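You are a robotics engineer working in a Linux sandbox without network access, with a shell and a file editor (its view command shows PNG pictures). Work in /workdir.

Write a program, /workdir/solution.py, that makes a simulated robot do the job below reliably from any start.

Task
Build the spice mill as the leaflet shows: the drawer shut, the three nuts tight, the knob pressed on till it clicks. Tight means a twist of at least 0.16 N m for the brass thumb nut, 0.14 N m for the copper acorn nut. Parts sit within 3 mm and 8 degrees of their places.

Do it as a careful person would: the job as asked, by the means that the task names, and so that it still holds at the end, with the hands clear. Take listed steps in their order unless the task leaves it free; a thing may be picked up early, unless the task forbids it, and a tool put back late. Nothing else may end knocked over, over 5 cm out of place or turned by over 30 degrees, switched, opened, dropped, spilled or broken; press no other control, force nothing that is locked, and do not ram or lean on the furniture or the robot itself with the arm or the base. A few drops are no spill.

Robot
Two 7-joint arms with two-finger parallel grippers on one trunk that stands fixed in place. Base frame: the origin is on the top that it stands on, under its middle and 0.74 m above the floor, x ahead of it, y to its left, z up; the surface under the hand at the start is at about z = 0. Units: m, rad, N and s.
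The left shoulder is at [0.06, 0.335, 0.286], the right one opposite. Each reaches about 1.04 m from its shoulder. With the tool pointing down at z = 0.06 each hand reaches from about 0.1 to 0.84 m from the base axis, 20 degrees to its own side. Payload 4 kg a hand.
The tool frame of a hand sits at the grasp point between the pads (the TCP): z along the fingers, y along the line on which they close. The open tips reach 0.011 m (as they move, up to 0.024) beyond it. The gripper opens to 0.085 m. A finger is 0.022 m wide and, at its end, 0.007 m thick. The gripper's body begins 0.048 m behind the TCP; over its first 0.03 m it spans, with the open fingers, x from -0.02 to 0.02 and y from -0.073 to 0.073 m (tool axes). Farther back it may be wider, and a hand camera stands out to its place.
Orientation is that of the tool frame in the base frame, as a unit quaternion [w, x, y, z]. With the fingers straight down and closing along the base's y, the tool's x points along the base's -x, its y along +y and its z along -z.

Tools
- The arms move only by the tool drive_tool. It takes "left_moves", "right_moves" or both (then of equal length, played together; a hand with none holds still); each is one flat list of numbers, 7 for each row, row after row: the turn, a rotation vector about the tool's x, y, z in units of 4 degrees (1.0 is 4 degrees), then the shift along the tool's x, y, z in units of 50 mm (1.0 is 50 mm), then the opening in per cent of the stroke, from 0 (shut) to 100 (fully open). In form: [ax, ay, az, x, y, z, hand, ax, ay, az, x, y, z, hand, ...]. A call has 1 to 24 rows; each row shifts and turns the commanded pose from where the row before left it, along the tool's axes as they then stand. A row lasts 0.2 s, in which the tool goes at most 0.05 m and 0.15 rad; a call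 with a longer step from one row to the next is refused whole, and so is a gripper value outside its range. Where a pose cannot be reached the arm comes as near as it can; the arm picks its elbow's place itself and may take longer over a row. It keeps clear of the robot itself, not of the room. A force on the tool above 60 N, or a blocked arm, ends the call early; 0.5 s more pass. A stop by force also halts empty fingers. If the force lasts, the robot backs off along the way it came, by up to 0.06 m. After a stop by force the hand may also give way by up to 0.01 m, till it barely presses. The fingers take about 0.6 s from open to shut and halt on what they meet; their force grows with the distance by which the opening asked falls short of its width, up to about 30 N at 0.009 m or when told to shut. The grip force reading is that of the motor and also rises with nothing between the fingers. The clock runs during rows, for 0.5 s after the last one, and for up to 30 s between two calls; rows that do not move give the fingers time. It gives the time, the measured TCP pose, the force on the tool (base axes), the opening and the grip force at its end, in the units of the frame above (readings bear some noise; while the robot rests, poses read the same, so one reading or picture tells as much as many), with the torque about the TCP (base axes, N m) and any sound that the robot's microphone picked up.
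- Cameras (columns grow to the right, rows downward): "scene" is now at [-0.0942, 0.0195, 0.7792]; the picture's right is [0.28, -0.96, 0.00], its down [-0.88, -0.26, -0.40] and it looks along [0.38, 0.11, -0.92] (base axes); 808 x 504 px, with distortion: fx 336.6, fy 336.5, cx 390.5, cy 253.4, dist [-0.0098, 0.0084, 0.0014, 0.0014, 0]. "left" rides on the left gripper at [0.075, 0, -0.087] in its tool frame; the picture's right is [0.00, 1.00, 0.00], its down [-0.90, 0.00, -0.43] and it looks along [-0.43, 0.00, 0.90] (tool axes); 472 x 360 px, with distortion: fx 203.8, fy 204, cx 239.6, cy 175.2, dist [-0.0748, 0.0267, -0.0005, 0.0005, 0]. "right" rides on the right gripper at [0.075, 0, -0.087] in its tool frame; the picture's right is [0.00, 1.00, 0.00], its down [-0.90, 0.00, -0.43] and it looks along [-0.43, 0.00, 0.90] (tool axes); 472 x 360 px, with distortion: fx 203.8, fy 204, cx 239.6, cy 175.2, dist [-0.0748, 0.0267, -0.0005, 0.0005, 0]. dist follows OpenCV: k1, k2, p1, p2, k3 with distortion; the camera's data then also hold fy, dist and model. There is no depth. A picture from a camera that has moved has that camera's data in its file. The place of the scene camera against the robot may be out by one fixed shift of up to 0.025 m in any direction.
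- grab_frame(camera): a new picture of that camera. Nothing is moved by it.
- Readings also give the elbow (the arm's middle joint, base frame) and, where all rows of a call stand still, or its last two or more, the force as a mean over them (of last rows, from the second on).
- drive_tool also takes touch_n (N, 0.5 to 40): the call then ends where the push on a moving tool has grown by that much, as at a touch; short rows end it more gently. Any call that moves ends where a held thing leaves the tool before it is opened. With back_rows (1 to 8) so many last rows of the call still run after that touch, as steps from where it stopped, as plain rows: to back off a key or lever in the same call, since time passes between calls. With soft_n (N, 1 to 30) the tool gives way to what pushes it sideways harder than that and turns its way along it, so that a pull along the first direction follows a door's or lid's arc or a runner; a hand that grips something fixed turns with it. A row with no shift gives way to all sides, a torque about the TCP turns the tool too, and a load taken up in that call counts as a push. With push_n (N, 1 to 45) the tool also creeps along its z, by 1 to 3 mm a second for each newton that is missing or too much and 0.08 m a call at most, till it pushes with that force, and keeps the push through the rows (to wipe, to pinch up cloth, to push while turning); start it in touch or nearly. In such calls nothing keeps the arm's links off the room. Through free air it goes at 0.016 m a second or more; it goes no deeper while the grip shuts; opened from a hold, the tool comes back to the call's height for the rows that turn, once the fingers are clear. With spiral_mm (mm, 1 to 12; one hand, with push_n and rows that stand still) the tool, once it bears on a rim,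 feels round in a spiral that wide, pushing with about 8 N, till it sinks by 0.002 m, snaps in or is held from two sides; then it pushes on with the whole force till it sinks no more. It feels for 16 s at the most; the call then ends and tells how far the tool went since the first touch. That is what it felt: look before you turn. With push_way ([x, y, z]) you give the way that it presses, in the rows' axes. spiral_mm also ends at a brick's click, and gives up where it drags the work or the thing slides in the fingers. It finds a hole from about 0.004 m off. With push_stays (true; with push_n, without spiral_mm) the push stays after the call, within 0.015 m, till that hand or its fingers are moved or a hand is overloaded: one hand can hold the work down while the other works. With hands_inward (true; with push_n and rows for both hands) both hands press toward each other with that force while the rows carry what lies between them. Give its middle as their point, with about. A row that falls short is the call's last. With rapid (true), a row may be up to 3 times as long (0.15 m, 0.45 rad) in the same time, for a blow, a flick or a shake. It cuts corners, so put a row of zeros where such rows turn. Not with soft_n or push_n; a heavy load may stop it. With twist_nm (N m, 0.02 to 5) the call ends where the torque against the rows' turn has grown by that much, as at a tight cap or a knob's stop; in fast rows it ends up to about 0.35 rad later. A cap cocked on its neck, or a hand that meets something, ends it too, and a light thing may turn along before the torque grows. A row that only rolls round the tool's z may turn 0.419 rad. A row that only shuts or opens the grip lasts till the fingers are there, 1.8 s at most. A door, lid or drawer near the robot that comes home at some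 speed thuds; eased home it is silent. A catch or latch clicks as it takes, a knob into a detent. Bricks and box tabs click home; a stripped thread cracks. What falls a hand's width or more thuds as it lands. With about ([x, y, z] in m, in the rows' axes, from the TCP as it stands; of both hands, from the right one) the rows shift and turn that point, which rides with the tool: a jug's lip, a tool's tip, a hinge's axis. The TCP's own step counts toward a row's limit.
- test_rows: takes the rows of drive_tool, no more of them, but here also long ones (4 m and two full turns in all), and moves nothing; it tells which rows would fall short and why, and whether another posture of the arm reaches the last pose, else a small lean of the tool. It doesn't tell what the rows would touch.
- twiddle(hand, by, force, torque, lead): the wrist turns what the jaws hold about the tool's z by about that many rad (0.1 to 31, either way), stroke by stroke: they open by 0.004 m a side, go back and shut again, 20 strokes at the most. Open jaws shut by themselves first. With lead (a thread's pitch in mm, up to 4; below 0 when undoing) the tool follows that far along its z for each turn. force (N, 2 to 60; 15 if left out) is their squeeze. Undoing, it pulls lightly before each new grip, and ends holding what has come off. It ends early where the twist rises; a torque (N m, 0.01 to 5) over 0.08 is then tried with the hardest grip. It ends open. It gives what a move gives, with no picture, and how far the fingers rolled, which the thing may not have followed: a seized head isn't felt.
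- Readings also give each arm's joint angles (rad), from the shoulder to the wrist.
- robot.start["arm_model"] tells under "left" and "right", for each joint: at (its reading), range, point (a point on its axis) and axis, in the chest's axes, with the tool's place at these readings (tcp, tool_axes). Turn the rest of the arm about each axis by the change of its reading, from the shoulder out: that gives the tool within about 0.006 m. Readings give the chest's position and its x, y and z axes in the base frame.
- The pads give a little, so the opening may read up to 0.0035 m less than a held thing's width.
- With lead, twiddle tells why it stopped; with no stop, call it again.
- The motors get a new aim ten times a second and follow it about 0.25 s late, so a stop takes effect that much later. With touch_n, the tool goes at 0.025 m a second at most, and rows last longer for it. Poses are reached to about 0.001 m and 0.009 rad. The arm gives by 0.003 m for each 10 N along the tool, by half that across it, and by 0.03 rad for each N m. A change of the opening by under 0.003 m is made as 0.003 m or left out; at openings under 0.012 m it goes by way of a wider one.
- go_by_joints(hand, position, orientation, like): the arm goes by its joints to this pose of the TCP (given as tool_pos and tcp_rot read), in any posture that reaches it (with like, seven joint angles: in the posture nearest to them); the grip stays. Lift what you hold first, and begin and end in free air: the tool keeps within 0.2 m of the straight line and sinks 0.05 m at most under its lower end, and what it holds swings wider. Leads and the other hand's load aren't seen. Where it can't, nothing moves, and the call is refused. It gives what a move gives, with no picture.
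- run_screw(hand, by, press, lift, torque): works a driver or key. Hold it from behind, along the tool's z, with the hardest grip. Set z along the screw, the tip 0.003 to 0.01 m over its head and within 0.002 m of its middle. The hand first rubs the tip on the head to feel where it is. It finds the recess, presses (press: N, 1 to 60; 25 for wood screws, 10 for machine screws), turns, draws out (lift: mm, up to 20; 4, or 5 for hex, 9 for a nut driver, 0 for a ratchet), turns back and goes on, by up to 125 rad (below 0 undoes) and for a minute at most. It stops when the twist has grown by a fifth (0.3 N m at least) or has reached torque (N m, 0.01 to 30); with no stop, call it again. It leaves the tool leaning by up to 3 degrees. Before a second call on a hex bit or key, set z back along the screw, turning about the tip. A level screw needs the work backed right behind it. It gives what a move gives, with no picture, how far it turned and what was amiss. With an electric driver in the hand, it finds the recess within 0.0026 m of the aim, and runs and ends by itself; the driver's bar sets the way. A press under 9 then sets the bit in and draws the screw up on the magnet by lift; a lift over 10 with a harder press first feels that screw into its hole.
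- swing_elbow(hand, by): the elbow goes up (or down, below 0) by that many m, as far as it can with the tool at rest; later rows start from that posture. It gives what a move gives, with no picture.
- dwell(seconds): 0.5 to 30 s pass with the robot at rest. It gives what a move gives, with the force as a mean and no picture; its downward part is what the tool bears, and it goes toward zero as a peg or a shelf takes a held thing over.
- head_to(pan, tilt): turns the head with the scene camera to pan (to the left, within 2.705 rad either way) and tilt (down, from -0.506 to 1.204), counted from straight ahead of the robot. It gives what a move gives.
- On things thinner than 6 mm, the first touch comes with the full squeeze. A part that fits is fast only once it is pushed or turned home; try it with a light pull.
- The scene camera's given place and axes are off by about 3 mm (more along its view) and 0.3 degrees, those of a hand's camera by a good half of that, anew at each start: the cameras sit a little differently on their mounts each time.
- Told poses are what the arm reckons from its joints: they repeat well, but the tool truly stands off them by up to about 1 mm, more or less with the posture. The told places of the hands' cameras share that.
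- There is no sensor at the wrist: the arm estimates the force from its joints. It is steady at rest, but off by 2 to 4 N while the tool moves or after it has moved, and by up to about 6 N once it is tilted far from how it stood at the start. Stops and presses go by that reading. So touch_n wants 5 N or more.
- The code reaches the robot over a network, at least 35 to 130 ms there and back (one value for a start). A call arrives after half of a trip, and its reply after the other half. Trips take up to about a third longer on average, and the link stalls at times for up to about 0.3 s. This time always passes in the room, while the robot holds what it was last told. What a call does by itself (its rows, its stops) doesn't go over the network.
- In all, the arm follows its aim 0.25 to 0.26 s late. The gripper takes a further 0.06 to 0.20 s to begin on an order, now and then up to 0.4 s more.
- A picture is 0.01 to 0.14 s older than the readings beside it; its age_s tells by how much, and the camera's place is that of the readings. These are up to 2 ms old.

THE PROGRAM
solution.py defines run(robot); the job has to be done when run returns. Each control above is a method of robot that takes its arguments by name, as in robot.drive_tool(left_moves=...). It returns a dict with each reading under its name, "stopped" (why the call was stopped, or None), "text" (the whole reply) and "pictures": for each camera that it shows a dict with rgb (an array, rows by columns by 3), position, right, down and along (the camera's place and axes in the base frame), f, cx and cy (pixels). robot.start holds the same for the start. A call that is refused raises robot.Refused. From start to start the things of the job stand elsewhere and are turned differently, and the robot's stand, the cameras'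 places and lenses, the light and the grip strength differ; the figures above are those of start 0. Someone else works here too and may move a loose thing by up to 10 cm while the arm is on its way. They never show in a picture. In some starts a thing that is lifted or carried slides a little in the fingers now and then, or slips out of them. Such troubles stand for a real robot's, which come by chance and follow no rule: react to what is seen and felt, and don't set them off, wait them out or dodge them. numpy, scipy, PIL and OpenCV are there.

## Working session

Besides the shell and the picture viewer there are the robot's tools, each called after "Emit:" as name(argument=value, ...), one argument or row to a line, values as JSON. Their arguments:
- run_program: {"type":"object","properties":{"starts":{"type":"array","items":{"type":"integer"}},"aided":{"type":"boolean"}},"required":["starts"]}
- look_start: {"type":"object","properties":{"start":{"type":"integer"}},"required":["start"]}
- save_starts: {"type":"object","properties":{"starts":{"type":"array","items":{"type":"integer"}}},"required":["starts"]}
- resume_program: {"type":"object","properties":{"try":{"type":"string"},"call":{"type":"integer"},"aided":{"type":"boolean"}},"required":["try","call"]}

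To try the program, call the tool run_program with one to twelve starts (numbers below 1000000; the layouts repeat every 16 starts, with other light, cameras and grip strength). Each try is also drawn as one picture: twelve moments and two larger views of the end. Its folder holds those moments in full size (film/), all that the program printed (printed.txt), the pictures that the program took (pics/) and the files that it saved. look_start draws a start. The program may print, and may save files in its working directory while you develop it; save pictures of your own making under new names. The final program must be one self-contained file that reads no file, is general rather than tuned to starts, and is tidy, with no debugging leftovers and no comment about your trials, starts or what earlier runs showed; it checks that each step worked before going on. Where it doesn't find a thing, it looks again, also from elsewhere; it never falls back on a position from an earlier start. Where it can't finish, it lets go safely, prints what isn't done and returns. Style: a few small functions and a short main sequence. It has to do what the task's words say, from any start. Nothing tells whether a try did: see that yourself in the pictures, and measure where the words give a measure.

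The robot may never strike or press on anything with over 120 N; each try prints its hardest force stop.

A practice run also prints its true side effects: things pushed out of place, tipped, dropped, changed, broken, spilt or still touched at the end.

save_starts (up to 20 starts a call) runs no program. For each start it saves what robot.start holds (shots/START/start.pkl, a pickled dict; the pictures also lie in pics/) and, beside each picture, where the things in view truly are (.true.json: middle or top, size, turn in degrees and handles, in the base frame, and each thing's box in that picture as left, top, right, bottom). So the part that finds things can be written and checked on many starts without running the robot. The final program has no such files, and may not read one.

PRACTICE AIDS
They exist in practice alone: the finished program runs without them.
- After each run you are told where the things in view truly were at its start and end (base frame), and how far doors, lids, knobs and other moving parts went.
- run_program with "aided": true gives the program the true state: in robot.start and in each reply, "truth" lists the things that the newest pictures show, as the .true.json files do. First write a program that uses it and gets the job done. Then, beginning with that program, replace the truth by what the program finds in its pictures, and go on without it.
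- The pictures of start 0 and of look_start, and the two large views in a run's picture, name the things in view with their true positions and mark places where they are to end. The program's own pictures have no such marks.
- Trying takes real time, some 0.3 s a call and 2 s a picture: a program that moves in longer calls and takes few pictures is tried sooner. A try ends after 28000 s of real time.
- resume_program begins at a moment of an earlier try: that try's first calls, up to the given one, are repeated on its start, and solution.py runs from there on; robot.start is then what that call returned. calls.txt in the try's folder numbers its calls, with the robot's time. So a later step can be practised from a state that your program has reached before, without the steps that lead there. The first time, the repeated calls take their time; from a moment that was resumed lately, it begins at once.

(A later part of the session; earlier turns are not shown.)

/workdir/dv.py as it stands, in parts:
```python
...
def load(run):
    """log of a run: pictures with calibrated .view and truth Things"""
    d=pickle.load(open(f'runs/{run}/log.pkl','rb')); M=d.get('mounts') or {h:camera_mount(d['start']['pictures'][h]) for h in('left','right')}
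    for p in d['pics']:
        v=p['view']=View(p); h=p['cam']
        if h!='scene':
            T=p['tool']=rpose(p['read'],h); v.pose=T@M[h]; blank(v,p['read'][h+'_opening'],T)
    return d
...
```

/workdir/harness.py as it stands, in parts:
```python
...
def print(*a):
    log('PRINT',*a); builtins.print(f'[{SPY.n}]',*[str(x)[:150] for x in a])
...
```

```bash
cd /workdir && cat src/f_bench.py src/g_job.py
```

```text
# ---------------------------------------------------------------- the bench

GENTLY = {'step': 0.003, 'touch_n': 6}
REGRIP = 5


class Bench:
    """The two hands and all that is known about the table. The mill is the box and what is fitted to it."""

    def __init__(self, robot):
        self.robot, self.hands = robot, [Hand(robot, side) for side in ('left', 'right')]
        self.fixed, self.loose, self.mill, self.reserved = [Thing('robot', SAME)], [], [], []

    @property
    def things(self):
        return self.fixed + self.loose + self.mill

    @property
    def area(self):
        return self.the('leaflet').pose

    def the(self, kind):
        for thing in self.things:
            if thing.kind == kind:
                return thing
        raise Trouble(f'no {kind} is to be seen')

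    def heights(self, *without):
        return Heights([thing for thing in self.things if thing not in without])

    def other(self, hand):
        return self.hands[hand is self.hands[0]]

    def park(self, hand):
        if not hand.parked:
            hand.travel(hand.tool([hand.home, *READY]), self.heights())
            hand.fold(PARKED)

    def use(self, hand):
        self.park(self.other(hand))
        if hand.parked:
            hand.fold(READY)

    # ------------------------------------------------------------ looking

    def find_bearings(self):
        """Finds the leaflet, which marks the back of the table, and a place of rest for each arm."""
        picture, (pan, dip) = self.robot.start['pictures']['scene'], self.robot.start['head pan, tilt']
        for aside in (0.5, -0.5, 0, 0):
            if leaflet := find_leaflet(View(picture)):
                self.fixed.append(Thing('leaflet', upright(leaflet.pose)))
                break
            self.robot.head_to(pan=pan + aside, tilt=dip - 0.2)
            picture = self.robot.grab_frame(camera='scene')['pictures']['scene']
        for hand in self.hands:
            hand.home = 0.1
            while (inv(self.area) @ hand.tool([hand.home, *READY]))[1, 3] > 0.03 and hand.home > -0.6:
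                hand.home -= 0.05
            hand.rise(0.42 - hand.pose[2, 3])
            hand.fold(PARKED)

    def look_at(self, point, distance, ways=combos(all_round(15), turn('y', [-25, -12, 0, 15, 30]))):
        """Takes a picture of the point, if a hand can get there."""
        heights = self.heights()
        poses = combos(shift(*point), ways, DOWN, shift(*-moved(self.hands[0].mount, np.array([0, 0, distance]))[0]))
        cost = np.array([hand.strain(poses, heights) + hand.parked for hand in self.hands])
        cost += 10 * heights.risk(shift(z=-0.03) @ poses, 1.2 * hand_points(STROKE))
        if np.isinf(cost.min()):
            return []
        hand, pose = self.hands[cost.argmin() // len(poses)], poses[cost.argmin() % len(poses)]
        self.use(hand)
        hand.asked = STROKE
        hand.travel(pose, heights)
        return [hand.look()]

    def survey(self):
        """Looks over the whole table, more closely if something is missing, and finds every part anew."""
        views = []
        for across, along in (((-0.36, -0.12, 0.12, 0.36), (-0.36, -0.1)), ((-0.48, -0.24, 0, 0.24, 0.48), (-0.45, -0.25, -0.05))):
            spots = moved(self.area, np.array(list(product(across, along, [0]))))
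            for spot in sorted(spots, key=lambda spot: spot[1] / (spot[0] + 0.2)):
                views += self.look_at(spot, 0.33)
            fit(self.the('leaflet'), views, (0.02, 0.02, 0, 0, 0, 0.03), tries=4000)
            search = Search(views, self.fixed, self.area)
            if self.mill:
                self.follow_mill(search.find('box'))
            for thing in self.mill[1:]:
                search.add(thing)
            wanted = Counter([*LOOKS, 'pillar', 'thumb nut']) - Counter(thing.kind for thing in self.mill)
            found = [search.find(kind) for kind in wanted.elements()]
            self.loose = [thing for thing in found if thing]
            if all(found):
                break

    def follow_mill(self, box):
        """Takes over a new pose of the box, which may have been found back to front."""
        if box:
            change = min(box.pose @ all_round(180) @ inv(self.mill[0].pose), key=lambda change: abs(heading(change)))
            for thing in self.mill:
                thing.pose = change @ thing.pose

    def see_mill(self, view):
        """Corrects the mill's pose by a picture from close by."""
        self.follow_mill(Thing('box', upright(self.mill[0].pose)))
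        steady = [thing for thing in self.mill if thing.kind not in ('drawer', 'crank', 'knob')]
        for leeway in ((0.008, 0.008, 0, 0, 0, 0.08), (0.002, 0.002, 0.002, 0, 0, 0.02)):
            change, rating = align(steady, [view], np.array(leeway), self.things)
            self.follow_mill(Thing('box', change @ self.mill[0].pose))
        if rating < 0.13:
            raise Trouble('the mill is no longer where it was')

    # ------------------------------------------------------------ planning

    def costs(self, tools, opening, heights):
        """What each of these tool poses costs each hand."""
        cost = np.array([hand.strain(tools, heights) + hand.strain(shift(z=0.07) @ tools, heights) for hand in self.hands]) / 2
        able = np.isfinite(cost).any(0)
        sight = moved(tools[able], np.linspace((0.01, 0, 0), place(self.hands[0].mount), 15))
        cost[:, able] += heights.risk(shift(z=0.002) @ tools[able], hand_points(opening)) + 2 * (heights.gap(sight, 2) < 0)
        return cost

    def holds(self, kind, pose, heights):
        """For each hand and grip, the cost and the tool's pose of the best way to hold a part at that pose."""
        tools = combos(pose, twins(kind), grips(kind)[0])
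        cost = self.costs(tools, GRIPS[kind].width + PLAY, heights).reshape(2, len(twins(kind)), -1)
        return cost.min(1) + grips(kind)[1] / 2, tools[cost.argmin(1) * cost.shape[2] + np.arange(cost.shape[2])]

    def free_spots(self, thing):
        """Some roomy places where the thing can lie."""
        heights = Heights([other for other in self.things if other is not thing] + self.reserved)
        rest = turn('x', LOOKS[thing.kind][1][0]) @ shift(*-thing.shape.middle)
        rest[2, 3] -= moved(rest, thing.shape.points)[:, 2].min()
        poses = combos(self.area, shift(*np.mgrid[-0.45:0.46:0.025, -0.5:-0.08:0.025]), all_round(360 if thing.shape.round and not tilt(rest) else 45), rest)
        middles, points = moved(poses, thing.shape.middle[None])[:, 0], moved(poses, thing.shape.points[::20])
        cost = norm(middles - (0.4, 0, 0), axis=1) + 0.3 * (heights.gap(points, 4) < 0) + 9 * (heights.gap(points, 3) < 0)
        spots = []
        while len(spots) < 12 and cost.min() < 9:
            spots.append(poses[cost.argmin()])
            cost[(norm(middles - middles[cost.argmin()], axis=1) < 0.12) & np.isclose(heading(poses), heading(spots[-1]))] = 9
        return spots

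    def fetch(self, thing, goals, extra=0):
        """Takes the thing in a grip that suits the goals; sets it down in between if that is better. Returns the hand."""
        for _ in range(3):
            heights = self.heights(thing)
            start, tools = self.holds(thing.kind, thing.pose, heights)
            end = np.mean([self.holds(thing.kind, goal, heights)[0] for goal in goals], 0) + extra
            cost, stop = start + end, None
            for spot in self.free_spots(thing) if cost.min() > end.min() + REGRIP else []:
                between = self.holds(thing.kind, spot, heights)[0]
                detour = start + between + REGRIP + (between + end).min()
                if detour.min() < cost.min():
                    cost, stop = detour, spot
            hand = self.pick(thing, cost, tools)
            if stop is None:
                return hand
            self.put_down(hand, stop)
        raise Trouble(f'no grip on the {thing.kind} suits its seat')

    def put_aside(self, thing):
        heights = self.heights(thing)
        start, tools = self.holds(thing.kind, thing.pose, heights)
        cost, spot = min(((start + self.holds(thing.kind, spot, heights)[0], spot) for spot in self.free_spots(thing)), key=lambda way: way[0].min())
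        self.put_down(self.pick(thing, cost, tools), spot)

    # ------------------------------------------------------------ handling

    def pick(self, thing, cost, tools):
        """Takes the thing in the cheapest of these ways. Returns the hand."""
        if np.isinf(cost.min()):
            raise Trouble(f'the {thing.kind} cannot be gripped where it lies')
        best = np.unravel_index(cost.argmin(), cost.shape)
        hand, grip, heights, width = self.hands[best[0]], inv(thing.pose) @ tools[best], self.heights(), GRIPS[thing.kind].width
        self.use(hand)
        hand.open_to(STROKE)
        above, views = hand.headroom(tools[best], heights), []
        for height in (above + 0.05, above):
            hand.travel(shift(z=height) @ thing.pose @ grip, heights)
            views.append(hand.look())
            turning = 0 if thing.shape.round and tilt(thing.pose) < 10 else 0.08
            if fit(thing, views, (0.006, 0.006, 0, 0, 0, turning), others=self.things) < 0.15:
                raise Trouble(f'the {thing.kind} is no longer where it was')
        hand.asked = min(width + PLAY, STROKE)
        hand.drive(shift(z=above) @ thing.pose @ grip)
        hand.drive(thing.pose @ grip, step=0.005, touch_n=8)
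        if norm(place(hand.pose) - place(thing.pose @ grip)) > 0.004:
            raise Trouble(f'the fingers met something on their way to the {thing.kind}')
        hand.settle(thing.pose @ grip)
        hand.open_to(0)
        if abs(hand.opening - width) > 0.004:
            raise Trouble(f'the fingers did not close on the {thing.kind}')
        hand.load, hand.grip = thing, inv(grip)
        hand.grip[[0, 2], 3] = (inv(hand.pose) @ thing.pose)[[0, 2], 3]
        hand.rise(0.02, step=0.007)
        return hand

    def carry(self, hand, goal):
        """Brings the load to just above the goal and sees how it sits in the fingers. Returns its turn and the picture."""
        thing, heights = hand.load, self.heights(hand.load)
        tools = goal @ twins(thing.kind) @ inv(hand.grip)
        cost = [self.costs(shift(z=lift) @ tools, GRIPS[thing.kind].width + PLAY, heights)[self.hands.index(hand)] + 2000 * lift for lift in (0, 0.006)]
        if np.isinf(np.min(cost)):
            raise Trouble(f'the {thing.kind} cannot be set down as it is held')
        best = np.argmin(cost) % len(tools)
        hand.travel(shift(z=hand.headroom(tools[best], heights)) @ tools[best], heights)
        view = hand.look()
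        thing.pose = hand.pose @ hand.grip
        across = hand.pose[:3, 1]
        frame = shift(*place(hand.pose @ shift(z=0.017))) @ turn('z', np.degrees(np.arctan2(-across[0], across[1])))
        long = thing.shape.radius > 0.04 and thing.kind != 'hopper'
        fit(thing, [view], (0.004, 0.0005, 0.0005, 0, 0.06 * long, 0.04 * (thing.kind == 'bridge')), frame=frame)
        hand.grip = inv(hand.pose) @ thing.pose
        return twins(thing.kind)[best], view

    def lower(self, hand, goal):
        """Lowers the load from straight above till it bears. Returns how far above the goal it then is."""
        tool = goal @ inv(hand.grip)
        hand.settle(shift(z=hand.pose[2, 3] - tool[2, 3] - 0.008) @ tool)
        hand.drive(shift(z=-0.002) @ tool, **GENTLY)
        return hand.pose[2, 3] - tool[2, 3]

    def let_go(self, hand):
        """Opens the fingers a little and draws them away upward."""
        if hand.load:
            hand.load.pose, hand.load = hand.pose @ hand.grip, None
        hand.open_to(hand.opening + PLAY)
        hand.rise(hand.headroom(hand.pose, self.heights()), step=0.01)
        hand.open_to(STROKE)

    def put_down(self, hand, spot):
        thing = hand.load
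        if self.lower(hand, spot @ self.carry(hand, spot)[0]) > 0.007:
            raise Trouble(f'the {thing.kind} met something as it was set down')
        self.let_go(hand)
        thing.pose = spot
        fit(thing, [hand.look()], (0.008, 0.008, 0, 0, 0, 0.1), others=self.things)


# ---------------------------------------------------------------- the steps

DRAWER_OUT, DRAWER_HALF, DRAWER_SHUT = mm(0, [-120, -58, -18], [9.5, 9.5, 8])
THREAD, FORK = 0.006, 0.027


def straight(kind):
    """A cost that rules out the slanted grips on a part."""
    return np.where(tilt(grips(kind)[0]) < 179, np.inf, 0)


def find_front(bench, box):
    """Looks at both long sides of the box, for the one with the opening."""
    ratings = []
    for pose in box.pose @ all_round(180):
        ways = combos(turn('z', heading(pose) + np.array([-30, 0, 30])), np.r_[turn('z', -90) @ turn('y', [15, 30]), turn('z', 90) @ turn('y', [-60])])
        views = bench.look_at(place(pose @ mm(0, -50, 35)), 0.27, ways)
        ratings.append(fit(Thing('box front', pose), views, (0.002, 0.002, 0.001, 0, 0, 0), others=bench.things) if views else 0.15)
    box.pose = box.pose @ all_round(180)[np.argmax(ratings)]


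def choose_site(bench, box):
    """A pose for the box that both hands reach and where the drawer can go in; and the parts in the way there."""
    sites = np.r_[[box.pose], combos(shift(*np.mgrid[0.3:0.53:0.02, -0.12:0.13:0.02]), all_round(15))]
    shifted = np.arange(len(sites)) > 0
    cost = 3 * shifted + (norm((place(sites) - (0.41, 0, 0)) / (0.13, 0.11, 1), axis=1)) ** 4 + (heading(inv(box.pose) @ sites) / 150) ** 2
    cost += 99 * ((inv(bench.area) @ sites @ DRAWER_OUT)[:, 1, 3] < -0.55)
    in_way = {}
    for thing in bench.things:
        if thing is not box:
            points = thing.points[thing.points[:, 2] < 0.1]
            x, y, _ = np.moveaxis(moved(np.float32(inv(sites)), np.float32(points[::len(points) // 600 + 1])), -1, 0)
            lane = (abs(x) < 0.06) & (abs(y + 0.125) < 0.068) & (thing.kind != 'drawer')
            beside = ((abs(x) < 0.082) & (abs(y) < 0.072)).any(1)
            in_way[thing] = lane.any(1) | shifted & (beside | beside[0] & (thing.kind == 'spindle'))
            cost += in_way[thing] * (3 if thing.kind in GRIPS else 99)
    best = cost.argmin()
    return sites[best], [thing for thing in in_way if in_way[thing][best] and thing.kind in GRIPS]


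def stand_box(bench):
    box = bench.the('box')
    find_front(bench, box)
    site, in_way = choose_site(bench, box)
    bench.reserved = [Thing('box', site), Thing('drawer', site @ DRAWER_OUT)]
    for thing in sorted(in_way, key=lambda thing: thing.kind != 'spindle'):
        bench.put_aside(thing)
    if not np.allclose(site, box.pose):
        bench.put_down(bench.fetch(box, [site]), site)
    bench.loose.remove(box)
    bench.mill, bench.reserved = [box], []


def offer(bench, hand, seat, base='box'):
    """Sets the load on its seat, feeling round for it if it stands on a rim."""
    twin, view = bench.carry(hand, bench.the(base).pose @ seat)
    bench.see_mill(view)
    if base == 'crank':
        see_crank(bench, view)
    goal = bench.the(base).pose @ seat @ twin
    if bench.lower(hand, goal) > 0.004:
        hand.press(8, spiral_mm=5)
        hand.rise(goal[2, 3] - (hand.pose @ hand.grip)[2, 3] - 0.002, **GENTLY)
    if (hand.pose @ hand.grip)[2, 3] - goal[2, 3] > 0.005:
        raise Trouble(f'the {hand.load.kind} did not go on')


def check_seated(bench, hand, thing, seat, base='box'):
    """Lets go, and counts the thing to the mill if a picture shows it on its seat."""
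    bench.let_go(hand)
    view = hand.look()
    bench.see_mill(view)
    thing.pose = pose = bench.the(base).pose @ seat
    rating = fit(thing, [view], (0.001, 0.001, 0.006, 0, 0, 0), others=bench.things)
    if rating < 0.05:
        raise Trouble(f'the {thing.kind} is not on its seat')
    thing.pose = pose
    bench.loose.remove(thing)
    bench.mill.append(thing)


def take(bench, kind, goals, extra=0):
    thing = bench.the(kind)
    if thing not in bench.loose:
        raise Trouble(f'no loose {kind} is to be seen')
    return thing, bench.fetch(thing, np.reshape(goals, (-1, 4, 4)), extra)


def put_on(bench, kind, seat):
    thing, hand = take(bench, kind, bench.the('box').pose @ seat)
    offer(bench, hand, seat)
    check_seated(bench, hand, thing, seat)


def insert_drawer(bench):
    box = bench.the('box')
    drawer, hand = take(bench, 'drawer', box.pose @ [DRAWER_OUT, DRAWER_HALF])
    bench.see_mill(bench.carry(hand, box.pose @ DRAWER_OUT)[1])
    hand.drive(box.pose @ DRAWER_OUT @ inv(hand.grip), **GENTLY)
    hand.settle(box.pose @ DRAWER_OUT @ inv(hand.grip))
    if hand.drive(box.pose @ DRAWER_HALF @ inv(hand.grip), **GENTLY):
        hand.drive(box.pose @ DRAWER_OUT @ inv(hand.grip), step=0.005)
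        raise Trouble('the drawer did not go in')
    check_seated(bench, hand, drawer, mm(z=-1.5) @ DRAWER_HALF)


def point_at(bench, tools, hands=(0, 1)):
    """Chooses the hand and the pose for shut fingers."""
    cost = bench.costs(tools, 0, bench.heights())
    if np.isinf(cost.min()):
        raise Trouble('the fingers cannot get there')
    return bench.hands[cost.argmin() // len(tools)], tools[cost.argmin() % len(tools)]


def shut_drawer(bench):
    """Pushes on the drawer's knob with shut fingers till a picture shows it shut."""
    box, drawer = bench.the('box'), bench.the('drawer')
    hand, tool = point_at(bench, combos(drawer.pose @ mm(0, -82, 10), turn('x', [0, 20, 40]), turn('z', [90, 270]), DOWN, shift(z=-fingertip(0))))
    poise = inv(drawer.pose) @ tool
    bench.use(hand)
    for _ in range(4):
        hand.travel(shift(z=0.07) @ drawer.pose @ poise, bench.heights())
        view = hand.look()
        bench.see_mill(view)
        fit(drawer, [view], (0, 0.008, 0, 0, 0, 0), frame=drawer.pose, others=bench.things)
        if norm(place(drawer.pose) - place(box.pose @ DRAWER_SHUT)) < 0.0012:
            return
        hand.open_to(0)
        hand.drive(drawer.pose @ poise, **GENTLY)
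        fingers = moved(poise, hand_points(0))
        slack = -0.056 - fingers[abs(fingers[:, 2] - 0.02) < 0.005, 1].max()
        hand.drive(box.pose @ DRAWER_SHUT @ shift(y=slack + 0.002) @ poise, step=0.003, touch_n=12)
        drawer.pose = box.pose @ DRAWER_SHUT
        hand.drive(drawer.pose @ poise, shift(z=0.07) @ drawer.pose @ poise, step=0.015)
        hand.open_to(STROKE)
    raise Trouble('the drawer does not shut')


def helping(bench, tools, axis, opening):
    """What these poses cost each hand, which must keep clear of the other one as that turns about the upright axis."""
    points, wrists = moved(tools, hand_points(opening)[::3]) - axis, place(tools) - WRIST * tools[:, :3, 2] - axis
    room = norm(points[..., :2], axis=-1) - np.interp(points[..., 2], [0, 0.04, 0.08, 0.09], [0.035, 0.055, 0.085, 0.12])
    clear = [(room.min(1) > 0) & (hand.sign * wrists[:, 1] > 0.06) for hand in bench.hands]
    return np.where(clear, bench.costs(tools, opening, bench.heights(*(bench.mill if opening else []))), np.inf)


def corners(box):
    """The tool's poses that have the shut fingers just over a corner of the box."""
    spots = mm([50, 50, -50, -50], [40, -40, 40, -40], 90)
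    return combos(box, spots, all_round(15), turn('y', [25, 40, 55]), DOWN, all_round(90), shift(z=-fingertip(0)))


def forks(cranks):
    """The tool's poses that have the end of such a crank between the open fingers."""
    return combos(cranks, mm(66), turn('y', [70]), DOWN, shift(z=-fingertip(FORK)))


def screw_on(bench, kind, seat, torque):
    """Turns a nut tight while the other hand holds the box down or, for the acorn nut, the crank still."""
    box, opening = bench.the('box'), FORK * (kind == 'acorn nut')
    tools = forks(bench.the('crank').pose) if opening else corners(box.pose)
    cost = helping(bench, tools, place(box.pose @ seat), opening)
    tools = inv(box.pose) @ tools
    nut, hand = take(bench, kind, box.pose @ seat, straight(kind) + cost.min(1)[::-1, None] / 2)
    offer(bench, hand, shift(z=THREAD) @ seat)
    helper, top = bench.other(hand), hand.pose[2, 3]
    tool = box.pose @ tools[cost[bench.hands.index(helper)].argmin()]
    outside = shift(*-0.06 * unit(tool[:2, 2])) @ tool
    helper.fold(READY)
    helper.open_to(opening)
    helper.travel(outside, bench.heights(nut))
    helper.drive(tool, step=0.005, touch_n=10)
    if not opening:
        helper.rise(-0.02, **GENTLY)
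        helper.press(14, rows=6, push_stays=True)
    nut.pose, hand.load = box.pose @ seat, None
    for _ in range(5):
        if stopped := hand.call('twiddle', hand=hand.side, by=31, lead=1.0, torque=torque):
            break
    hand.asked = hand.opening
    helper.drive(tool, outside, step=0.01)
    bench.park(helper)
    if 'rose to the torque' not in str(stopped):
        raise Trouble(f'the {kind} did not come tight')
    check_seated(bench, hand, nut, seat)


def see_crank(bench, view):
    """Corrects the crank's turn by a picture, and returns it in degrees from the box's long side."""
    crank = bench.the('crank')
    for leeway in (0.25, 0.05):
        fit(crank, [view], (0, 0, 0, 0, 0, leeway), frame=crank.pose, others=bench.things)
    return heading(inv(bench.the('box').pose) @ crank.pose)


def fit_crank(bench):
    """Turns the crank on the spindle till it drops on the square, and leaves it where a hand can hold it."""
    box, seats = bench.the('box'), mm(z=142.5) @ all_round(5)
    cost = helping(bench, forks(box.pose @ seats), place(box.pose @ mm(z=152)), FORK)
    cost -= [[5 * norm(bench.the('acorn nut').middle - helper.shoulder)] for helper in bench.hands]
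    seat = seats[(cost + np.roll(cost, 2, 1) + np.roll(cost, -2, 1)).argmin() % len(seats)]
    crank, hand = take(bench, 'crank', box.pose @ seat @ turn('z', [-50, 50]), straight('crank'))
    offer(bench, hand, mm(z=8.5) @ seat @ turn('z', -50))
    for _ in range(2):
        hand.drive(hand.pose @ hand.grip @ turn('z', 50) @ inv(hand.grip), swing=0.04, push_n=4)
        if (hand.pose @ hand.grip)[2, 3] < 0.146:
            break
    else:
        raise Trouble('the crank did not drop on the square')
    hand.drive(hand.pose @ hand.grip @ turn('z', heading(inv(hand.pose @ hand.grip) @ box.pose @ seat)) @ inv(hand.grip), swing=0.06)
    check_seated(bench, hand, crank, seat)
    see_crank(bench, hand.look())


def turn_crank(bench):
    """Turns the crank by its nut till it points along the box, as in the leaflet."""
    nut = bench.the('acorn nut')
    cost, tools = bench.holds(nut.kind, shift(z=0.002) @ nut.pose, bench.heights(nut, bench.the('spindle')))
    cost = cost + straight(nut.kind) + [[hand.parked] for hand in bench.hands]
    best = np.unravel_index(cost.argmin(), cost.shape)
    hand, grip = bench.hands[best[0]], inv(nut.pose) @ tools[best]
    bench.use(hand)
    for _ in range(6):
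        hand.travel(shift(z=0.07) @ nut.pose @ grip, bench.heights())
        view = hand.look()
        bench.see_mill(view)
        off = np.clip(see_crank(bench, view), -100, 100)
        if abs(off) < 3:
            return
        first, last = nut.pose @ turn('z', [off / 2, -off / 2]) @ grip
        hand.asked = GRIPS[nut.kind].width + PLAY
        hand.drive(shift(z=0.03) @ first)
        hand.drive(first, **GENTLY)
        hand.open_to(0)
        hand.drive(last, swing=0.08)
        bench.the('crank').pose = bench.the('crank').pose @ turn('z', -off)
        bench.let_go(hand)
    raise Trouble('the crank does not turn')


def press_on_knob(bench):
    seat = mm(72, 0, 9)
    knob, hand = take(bench, 'knob', bench.the('crank').pose @ seat, straight('knob'))
    offer(bench, hand, mm(z=4) @ seat, 'crank')
    top = shift(z=0.031 + fingertip(0) - hand.grip[2, 3]) @ hand.pose
    hand.press(16, rows=8)
    if 'snap' not in hand.reading['text']:
        bench.let_go(hand)
        hand.open_to(0)
        hand.drive(top, **GENTLY)
        for force in (22, 30, 38, 45):
            hand.press(force, rows=8)
            if 'snap' in hand.reading['text']:
                break
    check_seated(bench, hand, knob, seat, 'crank')


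STEPS = [
    ('box stood ready', stand_box),
    ('drawer in', insert_drawer),
    ('drawer shut', shut_drawer),
    ('spindle in', put_on, 'spindle', mm(z=46)),
    ('burr ring in', put_on, 'ring', mm(z=60)),
    ('hopper on', put_on, 'hopper', mm(z=75)),
    ('first pillar on', put_on, 'pillar', mm(50, 0, 72)),
    ('second pillar on', put_on, 'pillar', mm(-50, 0, 72)),
    ('bridge on', put_on, 'bridge', mm(z=113)),
    ('first thumb nut tight', screw_on, 'thumb nut', mm(50, 0, 121), 0.28),
    ('second thumb nut tight', screw_on, 'thumb nut', mm(-50, 0, 121), 0.28),
    ('crank on', fit_crank),
    ('acorn nut tight', screw_on, 'acorn nut', mm(z=152), 0.25),
    ('crank turned along the box', turn_crank),
    ('knob pressed on', press_on_knob),
    ('drawer still shut', shut_drawer),
]


def free_hands(bench):
    """Draws both hands clear and lays down what they hold."""
    for hand in sorted(bench.hands, key=lambda hand: bool(hand.load)):
        if hand.load:
            bench.use(hand)
            heights = bench.heights(hand.load)
            hand.rise(hand.headroom(hand.pose, heights), step=0.005)
            bench.put_down(hand, min(bench.free_spots(hand.load), key=lambda spot: bench.costs(
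                spot @ twins(hand.load.kind) @ inv(hand.grip), GRIPS[hand.load.kind].width + PLAY, heights)[bench.hands.index(hand)].min()))
        elif not hand.parked:
            bench.let_go(hand)


def attempt(bench, name, step, *arguments):
    """Does a step; after a mishap it looks over the table again and has another go."""
    for again in range(3):
        try:
            if again:
                free_hands(bench)
                bench.survey()
            step(bench, *arguments)
            return True
        except (Trouble, bench.robot.Refused) as trouble:
            print(f'{name}: {trouble}')
    return False


def run(robot):
    bench = Bench(robot)
    bench.find_bearings()
    bench.survey()
    for done, step in enumerate(STEPS):
        if not attempt(bench, *step):
            print('Not done:', ', '.join(name for name, *_ in STEPS[done:]))
            free_hands(bench)
            break
    for hand in bench.hands:
        bench.park(hand)
```

```bash
cd /workdir && cat build.sh harness.py mock.py mk.sh dv.py
```

```text
#!/bin/sh
# build.sh            -> final program ; build.sh x.py -> with the harness and x.py
cd /workdir
if [ -z "$1" ]; then cat src/*.py > solution.py; else cat src/*.py harness.py "$@" > solution.py; fi
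wc -l solution.py


import pickle, time, builtins, traceback, sys
np.set_printoptions(precision=4, suppress=True, linewidth=170)
NAMES={'wooden mill box':'box','small wooden drawer':'drawer','steel burr spindle':'spindle','iron burr ring':'ring','brass hopper':'hopper','brass bridge bar':'bridge','copper pillar':'pillar','steel crank':'crank','brass thumb nut':'thumb nut','copper acorn nut':'acorn nut','black crank knob':'knob','wooden parts board':'board','leaflet':'leaflet'}
SPY=None
def log(*a):
    with open('log.txt','a') as f: builtins.print(f'[{SPY.n} {SPY.last["time"]:.0f}s p{len(SPY.pics)-1}]',*a,file=f)
def print(*a):
    log('PRINT',*a); builtins.print(f'[{SPY.n}]',*[str(x)[:150] for x in a])
class Spy:
    def __init__(s,robot):
        s.r=robot; s.start=robot.start; s.Refused=robot.Refused; s.last=robot.start; s.pics=[]; s.n=0; s.drift=0; s.bench=None
    def __getattr__(s,name):
        def f(**k):
            s.n+=1
            r=getattr(s.r,name)(**k)
            if name=='grab_frame':
                p=dict(r['pictures'][k['camera']]); p.update(cam=k['camera'],n=s.n,truth=r.get('truth'),read={a:b for a,b in s.last.items() if a not in('pictures','text','truth','arm_model')},
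                    why=[x.name for x in traceback.extract_stack()][-6:-2],things=[(t.kind,t.pose.copy(),t in s.bench.mill) for t in s.bench.things],
                    loads={h.side:(h.load.kind,h.grip.copy()) for h in s.bench.hands if h.load})
                s.pics.append(p)
            elif name!='test_rows':
                s.last=r; h=k.get('hand') or ('left' if 'left_moves' in k else 'right')
                if r['stopped'] or name=='twiddle' or 'push_n' in k: log('  ',name,h,{a:b for a,b in k.items() if a in('push_n','spiral_mm','touch_n')},r[h+'_tool_pos'],r[h+'_ft_force'],r[h+'_opening'],str(r['stopped'])[:100],r.get('fingers rolled',''),r.get(f'the {h} tool went since the first touch',''))
                for l in r['text'].split('\n'):
                    if 'heard' in l: log('  ',l)
                q=r[h+'_joint angles']
                if abs(q[2])>max(0.8,s.drift+0.2) and s.n>6: s.drift=abs(q[2]); log('   drift',h,q)
            return r
        return f
def versus(t):
    T=[x for x in (SPY.pics[-1]['truth'] or []) if NAMES.get(x['name'])==t.kind] if SPY.pics else []
    if not T: return ''
    x=min(T,key=lambda x:norm(t.middle-x['centre']))
    return f"err {(1000*(t.middle-x['centre'])).round(1)}"+('' if t.shape.round else f" yaw {(heading(t.pose)-x['yaw']+90)%360-90:.1f}")+(f" tilt {tilt(t.pose):.1f}/{x['tilt']}" if x['tilt'] or tilt(t.pose)>1 else '')
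_align=align
def align(things,views,*a,**k):
    c,r=_align(things,views,*a,**k); who=[x.name for x in traceback.extract_stack()[-4:-1] if x.name!='fit'][-1]
    if who not in('rate','camera_mount','find_leaflet','<listcomp>') and not(who=='see_mill' and a[0][2]==0):
        t=Thing(things[0].kind,c@things[0].pose)
        log('  ',who,t.kind,f'{r:.2f} moved',(1000*(t.middle-things[0].middle)).round(1),f'{np.degrees(norm(rotvec(c))):.1f}',versus(t))
    return c,r
def wrap(cls,name,show):
    f=getattr(cls,name)
    def g(self,*a,**k):
        r=f(self,*a,**k); log(' ',name,*show(self,r,*a)); return r
    setattr(cls,name,g)
wrap(Bench,'pick',lambda b,h,t,c,tools:(t.kind,h.side,f'cost {c.min():.1f} tilt {180-tilt(h.pose):.0f} w {h.opening}',place(h.pose)))
wrap(Bench,'lower',lambda b,r,h,g:(f'left {1000*r:.1f} tilt {180-tilt(h.pose):.0f}',))
wrap(Bench,'put_down',lambda b,r,h,s:(place(s),))
wrap(Bench,'survey',lambda b,r:(len(b.loose)+len(b.mill),))
_init=Bench.__init__
def init(self,robot): _init(self,robot); SPY.bench=self
Bench.__init__=init
_attempt=attempt
def attempt(bench,name,*a):
    log('STEP',name); return _attempt(bench,name,*a)
_run=run
def run(robot):
    global SPY
    SPY=Spy(robot)
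    try: _run(SPY)
    except Exception: log(traceback.format_exc()); print('CRASH',traceback.format_exc()[-140:])
    finally:
        log('END cpu',time.process_time())
        pickle.dump(dict(start=SPY.start,pics=SPY.pics,mounts={h.side:h.mount for h in SPY.bench.hands}),open('log.pkl','wb'))
import dv
from dv import *
import traceback
class Mock:
    class Refused(Exception): pass
    def __init__(s,n):
        s.start=pickle.load(open(f'shots/{n}/start.pkl','rb')); s.T={h:rpose(s.start,h) for h in('left','right')}; s.w={'left':.0853,'right':.0853}; s.width=0; s.t=0
        T={}
        for m in(n,n+16):
          for c in('scene','left','right'):
            for t in json.load(open(f'shots/{m}/pics/000_{c}.true.json'))['things']:
                if not any(k[0]==t['name'] and norm(np.subtract(k[1],t['centre']))<.02 for k in T): T[t['name'],tuple(t['centre'])]=t
        s.things=[tthing(t) for t in T.values()]
        for r in SURVEYS:
            if int(r[9:])==n: s.things=[Thing(*a) for a in pickle.load(open(f'runs/{r}/T.pkl','rb'))]
    def rep(s,stopped=None):
        d=dict(stopped=stopped,text='heard: snap',time=s.t)
        for h,T in s.T.items(): d[h+'_tool_pos']=place(T); d[h+'_tcp_rot']=np.roll(Rotation.from_matrix(T[:3,:3]).as_quat(),1); d[h+'_opening']=s.w[h]; d[h+'_ft_force']=[0,0,0]
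        return d
    def drive_tool(s,**k):
        for h in s.T:
            for r in np.reshape(k.get(h+'_moves',[]),(-1,7)):
                s.T[h]=s.T[h]@motion(np.r_[r[3:6]*.05,np.radians(r[:3]*4)]); s.t+=.2
                if r[6]>0: s.w[h]=r[6]*.000853
                elif s.w[h]>s.width+.005: s.w[h]=s.width
                if k.get('push_n')==4: s.T[h][2,3]-=.0004
        s.t+=.6; return s.rep()
    def go_by_joints(s,hand,position,orientation,like):
        s.T[hand]=rpose({'a_tool_pos':position,'a_tcp_rot':orientation},'a'); s.t+=6; return s.rep()
    def twiddle(s,hand,**k): s.T[hand][2,3]-=.006; s.w[hand]=.03; s.t+=150; return s.rep('rose to the torque')
dv.align=lambda *a,**k:(SAME,.4)
Hand.look=lambda s:None
dv.find_leaflet=lambda v:[t for t in R.things if t.kind=='leaflet'][0]
def survey(b,*a):
    if not b.loose and not b.mill: b.loose=[t for t in R.things if t.kind!='leaflet']
Bench.survey=survey
_pick=Bench.pick
def pick(b,t,c,tools):
    R.width=GRIPS[t.kind].width; h=_pick(b,t,c,tools); print(f"{t.kind[:4]}:{h.side[0]}{c.min():.0f}"+(f"/{180-tilt(h.pose):.0f}°" if tilt(h.pose)<179 else ''),end=' ',flush=True); return h
Bench.pick=pick
_lg=Bench.let_go
def lg(b,h,*a): R.width=0; return _lg(b,h,*a)
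Bench.let_go=lg
_holds=Bench.holds; LAST=[]
def holds(b,k,p,h):
    r=_holds(b,k,p,h); LAST.append((k,p,r[0])); return r
Bench.holds=holds
def attempt(b,name,step,*a):
    try: LAST.clear(); step(b,*a); return True
    except Trouble as e:
        print('!!',name,e); k=LAST[-1][0]; L=[l for l in LAST if l[0]==k]; G=grips(k)[0]; sl=np.round(np.degrees(np.arctan2(-G[:,0,2],-G[:,2,2]))).astype(int)
        for l in L[:3]: print('    ',place(l[1]).round(3),round(float(tilt(l[1]))),[sorted(set(sl[np.isfinite(c)].tolist())) for c in l[2]])
        raise SystemError
dv.attempt=attempt
for n in map(int,sys.argv[1:]):
    R=Mock(n); t0=time.time(); print(n,len(R.things),end=': ')
    try: run(R)
    except SystemError: pass
    except Exception: print(traceback.format_exc()[-700:])
    print(f'sim {R.t:.0f} cpu {time.time()-t0:.0f}',flush=True)
(python mock.py 0 1 2 3 4 5 6 7 > o1.txt 2>&1 &  python mock.py 8 9 10 11 12 13 14 15 > o2.txt 2>&1; wait); cat o1.txt o2.txt | cut -c1-330
import os; os.environ["OPENBLAS_NUM_THREADS"]="1"; os.environ["OMP_NUM_THREADS"]="1"; import cv2; cv2.setNumThreads(1)
import sys,glob,pickle,time,json
for f in sorted(glob.glob('/workdir/src/[a-y]*.py')): exec(compile(open(f).read(),f,'exec'))
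from vw import gam,bgr,grid,up
np.set_printoptions(precision=4,suppress=True,linewidth=170)
NAMES={'wooden mill box':'box','small wooden drawer':'drawer','steel burr spindle':'spindle','iron burr ring':'ring','brass hopper':'hopper','brass bridge bar':'bridge','copper pillar':'pillar','steel crank':'crank','brass thumb nut':'thumb nut','copper acorn nut':'acorn nut','black crank knob':'knob','wooden parts board':'board','leaflet':'leaflet'}
def tthing(t,sg=1):
    k=NAMES[t['name']]
    if k=='leaflet': return Thing(k,shift(*t['centre'][:2])@turn('z',t['yaw'])@shift(y=-.0965))
    return Thing(k,shift(*t['centre'])@turn('z',t['yaw'])@turn('x',sg*t['tilt'])@shift(*-SHAPES[k].middle))
def draw(p,v,things,others=(),f=4,size=None,col=(0,255,0),centre=None):
    E=[expected_edges(t,v,others) for t in things]; pt=np.concatenate([e[0] for e in E]); w=np.concatenate([e[2] for e in E])
    px=v.pixels(pt); c=v.pixels(things[0].middle if centre is None else centre)
    if size is None:
        r=max(14,1.25*max(abs((px-c).real).max(),abs((px-c).imag).max())) if len(px) else 50; size=380; f=size/2/r
    M=np.float32([[f,0,size/2-f*c.real],[0,f,size/2-f*c.imag]])
    im=cv2.warpAffine(gam(bgr(p),0.75),M,(size,size),flags=cv2.INTER_CUBIC)
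    for q in (px-c)*f+size/2*(1+1j): cv2.circle(im,(int(q.real*8),int(q.imag*8)),6,col,-1,cv2.LINE_AA,3)
    return im
def label(im,s): cv2.putText(im,s,(4,16),0,0.5,(0,255,255),1,cv2.LINE_AA); return im

def rpose(d,h):
    q=list(d[h+'_tcp_rot']); T=shift(*d[h+'_tool_pos']); T[:3,:3]=Rotation.from_quat(q[1:]+q[:1]).as_matrix(); return T
def shot(s):
    d=pickle.load(open(f'shots/{s}/start.pkl','rb')); P=[d['pictures'][c] for c in('scene','left','right')]; V=[View(P[0])]
    for h,p in zip(('left','right'),P[1:]):
        v=View(p); v.pose=rpose(d,h)@camera_mount(p); V.append(v)
        blank(v,.0853,rpose(d,h))
    T={}
    for c in('scene','left','right'):
        for t in json.load(open(f'shots/{s}/pics/000_{c}.true.json'))['things']: T[t['name'],tuple(t['centre'])]=t
    return d,P,V,list(T.values())

def load(run):
    """log of a run: pictures with calibrated .view and truth Things"""
    d=pickle.load(open(f'runs/{run}/log.pkl','rb')); M=d.get('mounts') or {h:camera_mount(d['start']['pictures'][h]) for h in('left','right')}
    for p in d['pics']:
        v=p['view']=View(p); h=p['cam']
        if h!='scene':
            T=p['tool']=rpose(p['read'],h); v.pose=T@M[h]; blank(v,p['read'][h+'_opening'],T)
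    return d
def truths(pics):
    T={}
    for p in pics:
        for t in p['truth'] or []:
            if t['name'] in NAMES and not any(k[0]==t['name'] and norm(np.subtract(k[1],t['centre']))<.004 for k in T): T[t['name'],tuple(t['centre'])]=t
    return [tthing(t) for t in T.values()]
SURVEYS=sorted([r[5:] for r in glob.glob('runs/02[34]_start*')],key=lambda r:int(r[9:]))

def blank(v,w,T): v.free &= v.clear_of(np.concatenate([moved(T, quads(grid)) for grid in hand_solids(w)[:4]]))
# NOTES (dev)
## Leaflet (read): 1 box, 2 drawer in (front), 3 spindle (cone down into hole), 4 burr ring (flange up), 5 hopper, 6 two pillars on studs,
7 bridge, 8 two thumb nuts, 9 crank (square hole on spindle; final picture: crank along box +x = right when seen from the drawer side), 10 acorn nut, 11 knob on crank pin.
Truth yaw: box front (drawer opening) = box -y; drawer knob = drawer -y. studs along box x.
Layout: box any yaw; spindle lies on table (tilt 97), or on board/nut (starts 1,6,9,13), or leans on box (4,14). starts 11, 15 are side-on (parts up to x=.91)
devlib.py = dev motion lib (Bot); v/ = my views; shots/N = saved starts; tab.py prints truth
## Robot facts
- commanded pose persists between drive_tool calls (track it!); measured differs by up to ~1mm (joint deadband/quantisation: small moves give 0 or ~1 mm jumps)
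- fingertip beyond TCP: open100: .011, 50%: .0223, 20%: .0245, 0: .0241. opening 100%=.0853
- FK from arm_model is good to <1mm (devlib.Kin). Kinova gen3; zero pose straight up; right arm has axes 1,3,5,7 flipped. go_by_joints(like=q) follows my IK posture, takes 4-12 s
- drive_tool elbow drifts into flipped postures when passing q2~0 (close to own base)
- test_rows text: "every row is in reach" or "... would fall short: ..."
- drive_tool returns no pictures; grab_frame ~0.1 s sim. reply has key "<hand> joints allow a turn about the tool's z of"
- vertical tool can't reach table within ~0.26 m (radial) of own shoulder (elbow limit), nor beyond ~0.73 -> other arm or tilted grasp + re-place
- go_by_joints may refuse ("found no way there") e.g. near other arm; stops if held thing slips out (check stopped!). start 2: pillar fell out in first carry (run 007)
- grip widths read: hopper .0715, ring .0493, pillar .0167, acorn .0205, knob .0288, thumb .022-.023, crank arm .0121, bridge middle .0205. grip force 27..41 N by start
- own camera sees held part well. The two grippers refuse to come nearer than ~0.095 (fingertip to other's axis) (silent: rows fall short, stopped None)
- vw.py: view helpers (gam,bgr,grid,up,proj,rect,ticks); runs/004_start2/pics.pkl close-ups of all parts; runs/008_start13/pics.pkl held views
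## Geometry (mm; about truth centres)
box: base plate 132x113x8, body ~117x97, top plate ~127x107 z 62..72, hole d40, bearing disc d25 z~55 w/ funnel d10->5.5, studs d6 at x=+-50 top z127; opening 58 wide z 8..43 in -y face; brass label above it
drawer: body 56 wide y -33..+56, h~32; front plate 68 wide y -39..-33 h39; knob d14 to y=-56 at z~20
spindle (s along axis from centre): pin -56..-49 d5, cone -49..-26 d30->9, shaft d9 to 41.5, square 7 to 50.5, thread d6 to 56. lying: axis dir = truth yaw+-90
bridge 120x20x8, bar 13.5 wide, holes d7.5 at +-50, d12 middle; on board rails z18..26. crank: hub 18sq (hole 7.5sq) at -36, pin d5.5 top z24 at +36 (boss d18), arm 12 wide
```

```bash
cd /workdir && git init -q 2>/dev/null; cp -r src src_c3; python - <<'E'
import pickle
d=pickle.load(open('shots/0/start.pkl','rb'))
for j in d['arm_model']['left']['joints'] if 'joints' in d['arm_model']['left'] else d['arm_model']['left']: print(j)
E
grep -n "GRIPS\[" src/*.py; ls runs | tail -20; du -sh runs; df -h /workdir | tail -1
```

```text
at
range
point
axis
slides
tcp
tool_axes
src/e_arms.py:50:    spots, width, depth = GRIPS[kind]
src/e_arms.py:149:        if self.load and self.opening < GRIPS[self.load.kind].width - 0.006:
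src/f_bench.py:125:        cost = self.costs(tools, GRIPS[kind].width + PLAY, heights).reshape(2, len(twins(kind)), -1)
src/f_bench.py:173:        hand, grip, heights, width = self.hands[best[0]], inv(thing.pose) @ tools[best], self.heights(), GRIPS[thing.kind].width
src/f_bench.py:201:        cost = [self.costs(shift(z=lift) @ tools, GRIPS[thing.kind].width + PLAY, heights)[self.hands.index(hand)] + 2000 * lift for lift in (0, 0.006)]
src/g_job.py:231:        hand.asked = GRIPS[nut.kind].width + PLAY
src/g_job.py:286:                spot @ twins(hand.load.kind) @ inv(hand.grip), GRIPS[hand.load.kind].width + PLAY, heights)[bench.hands.index(hand)].min()))
016_start13
017_start13
018_start13
019_start13
020_start13
021_start13
023_start0
023_start11
024_start1
024_start12
024_start13
024_start14
024_start15
024_start2
024_start3
024_start4
024_start5
024_start6
024_start7
024_start9
414M	runs
/dev/vda        252G  1.9G   80G   3% /
```

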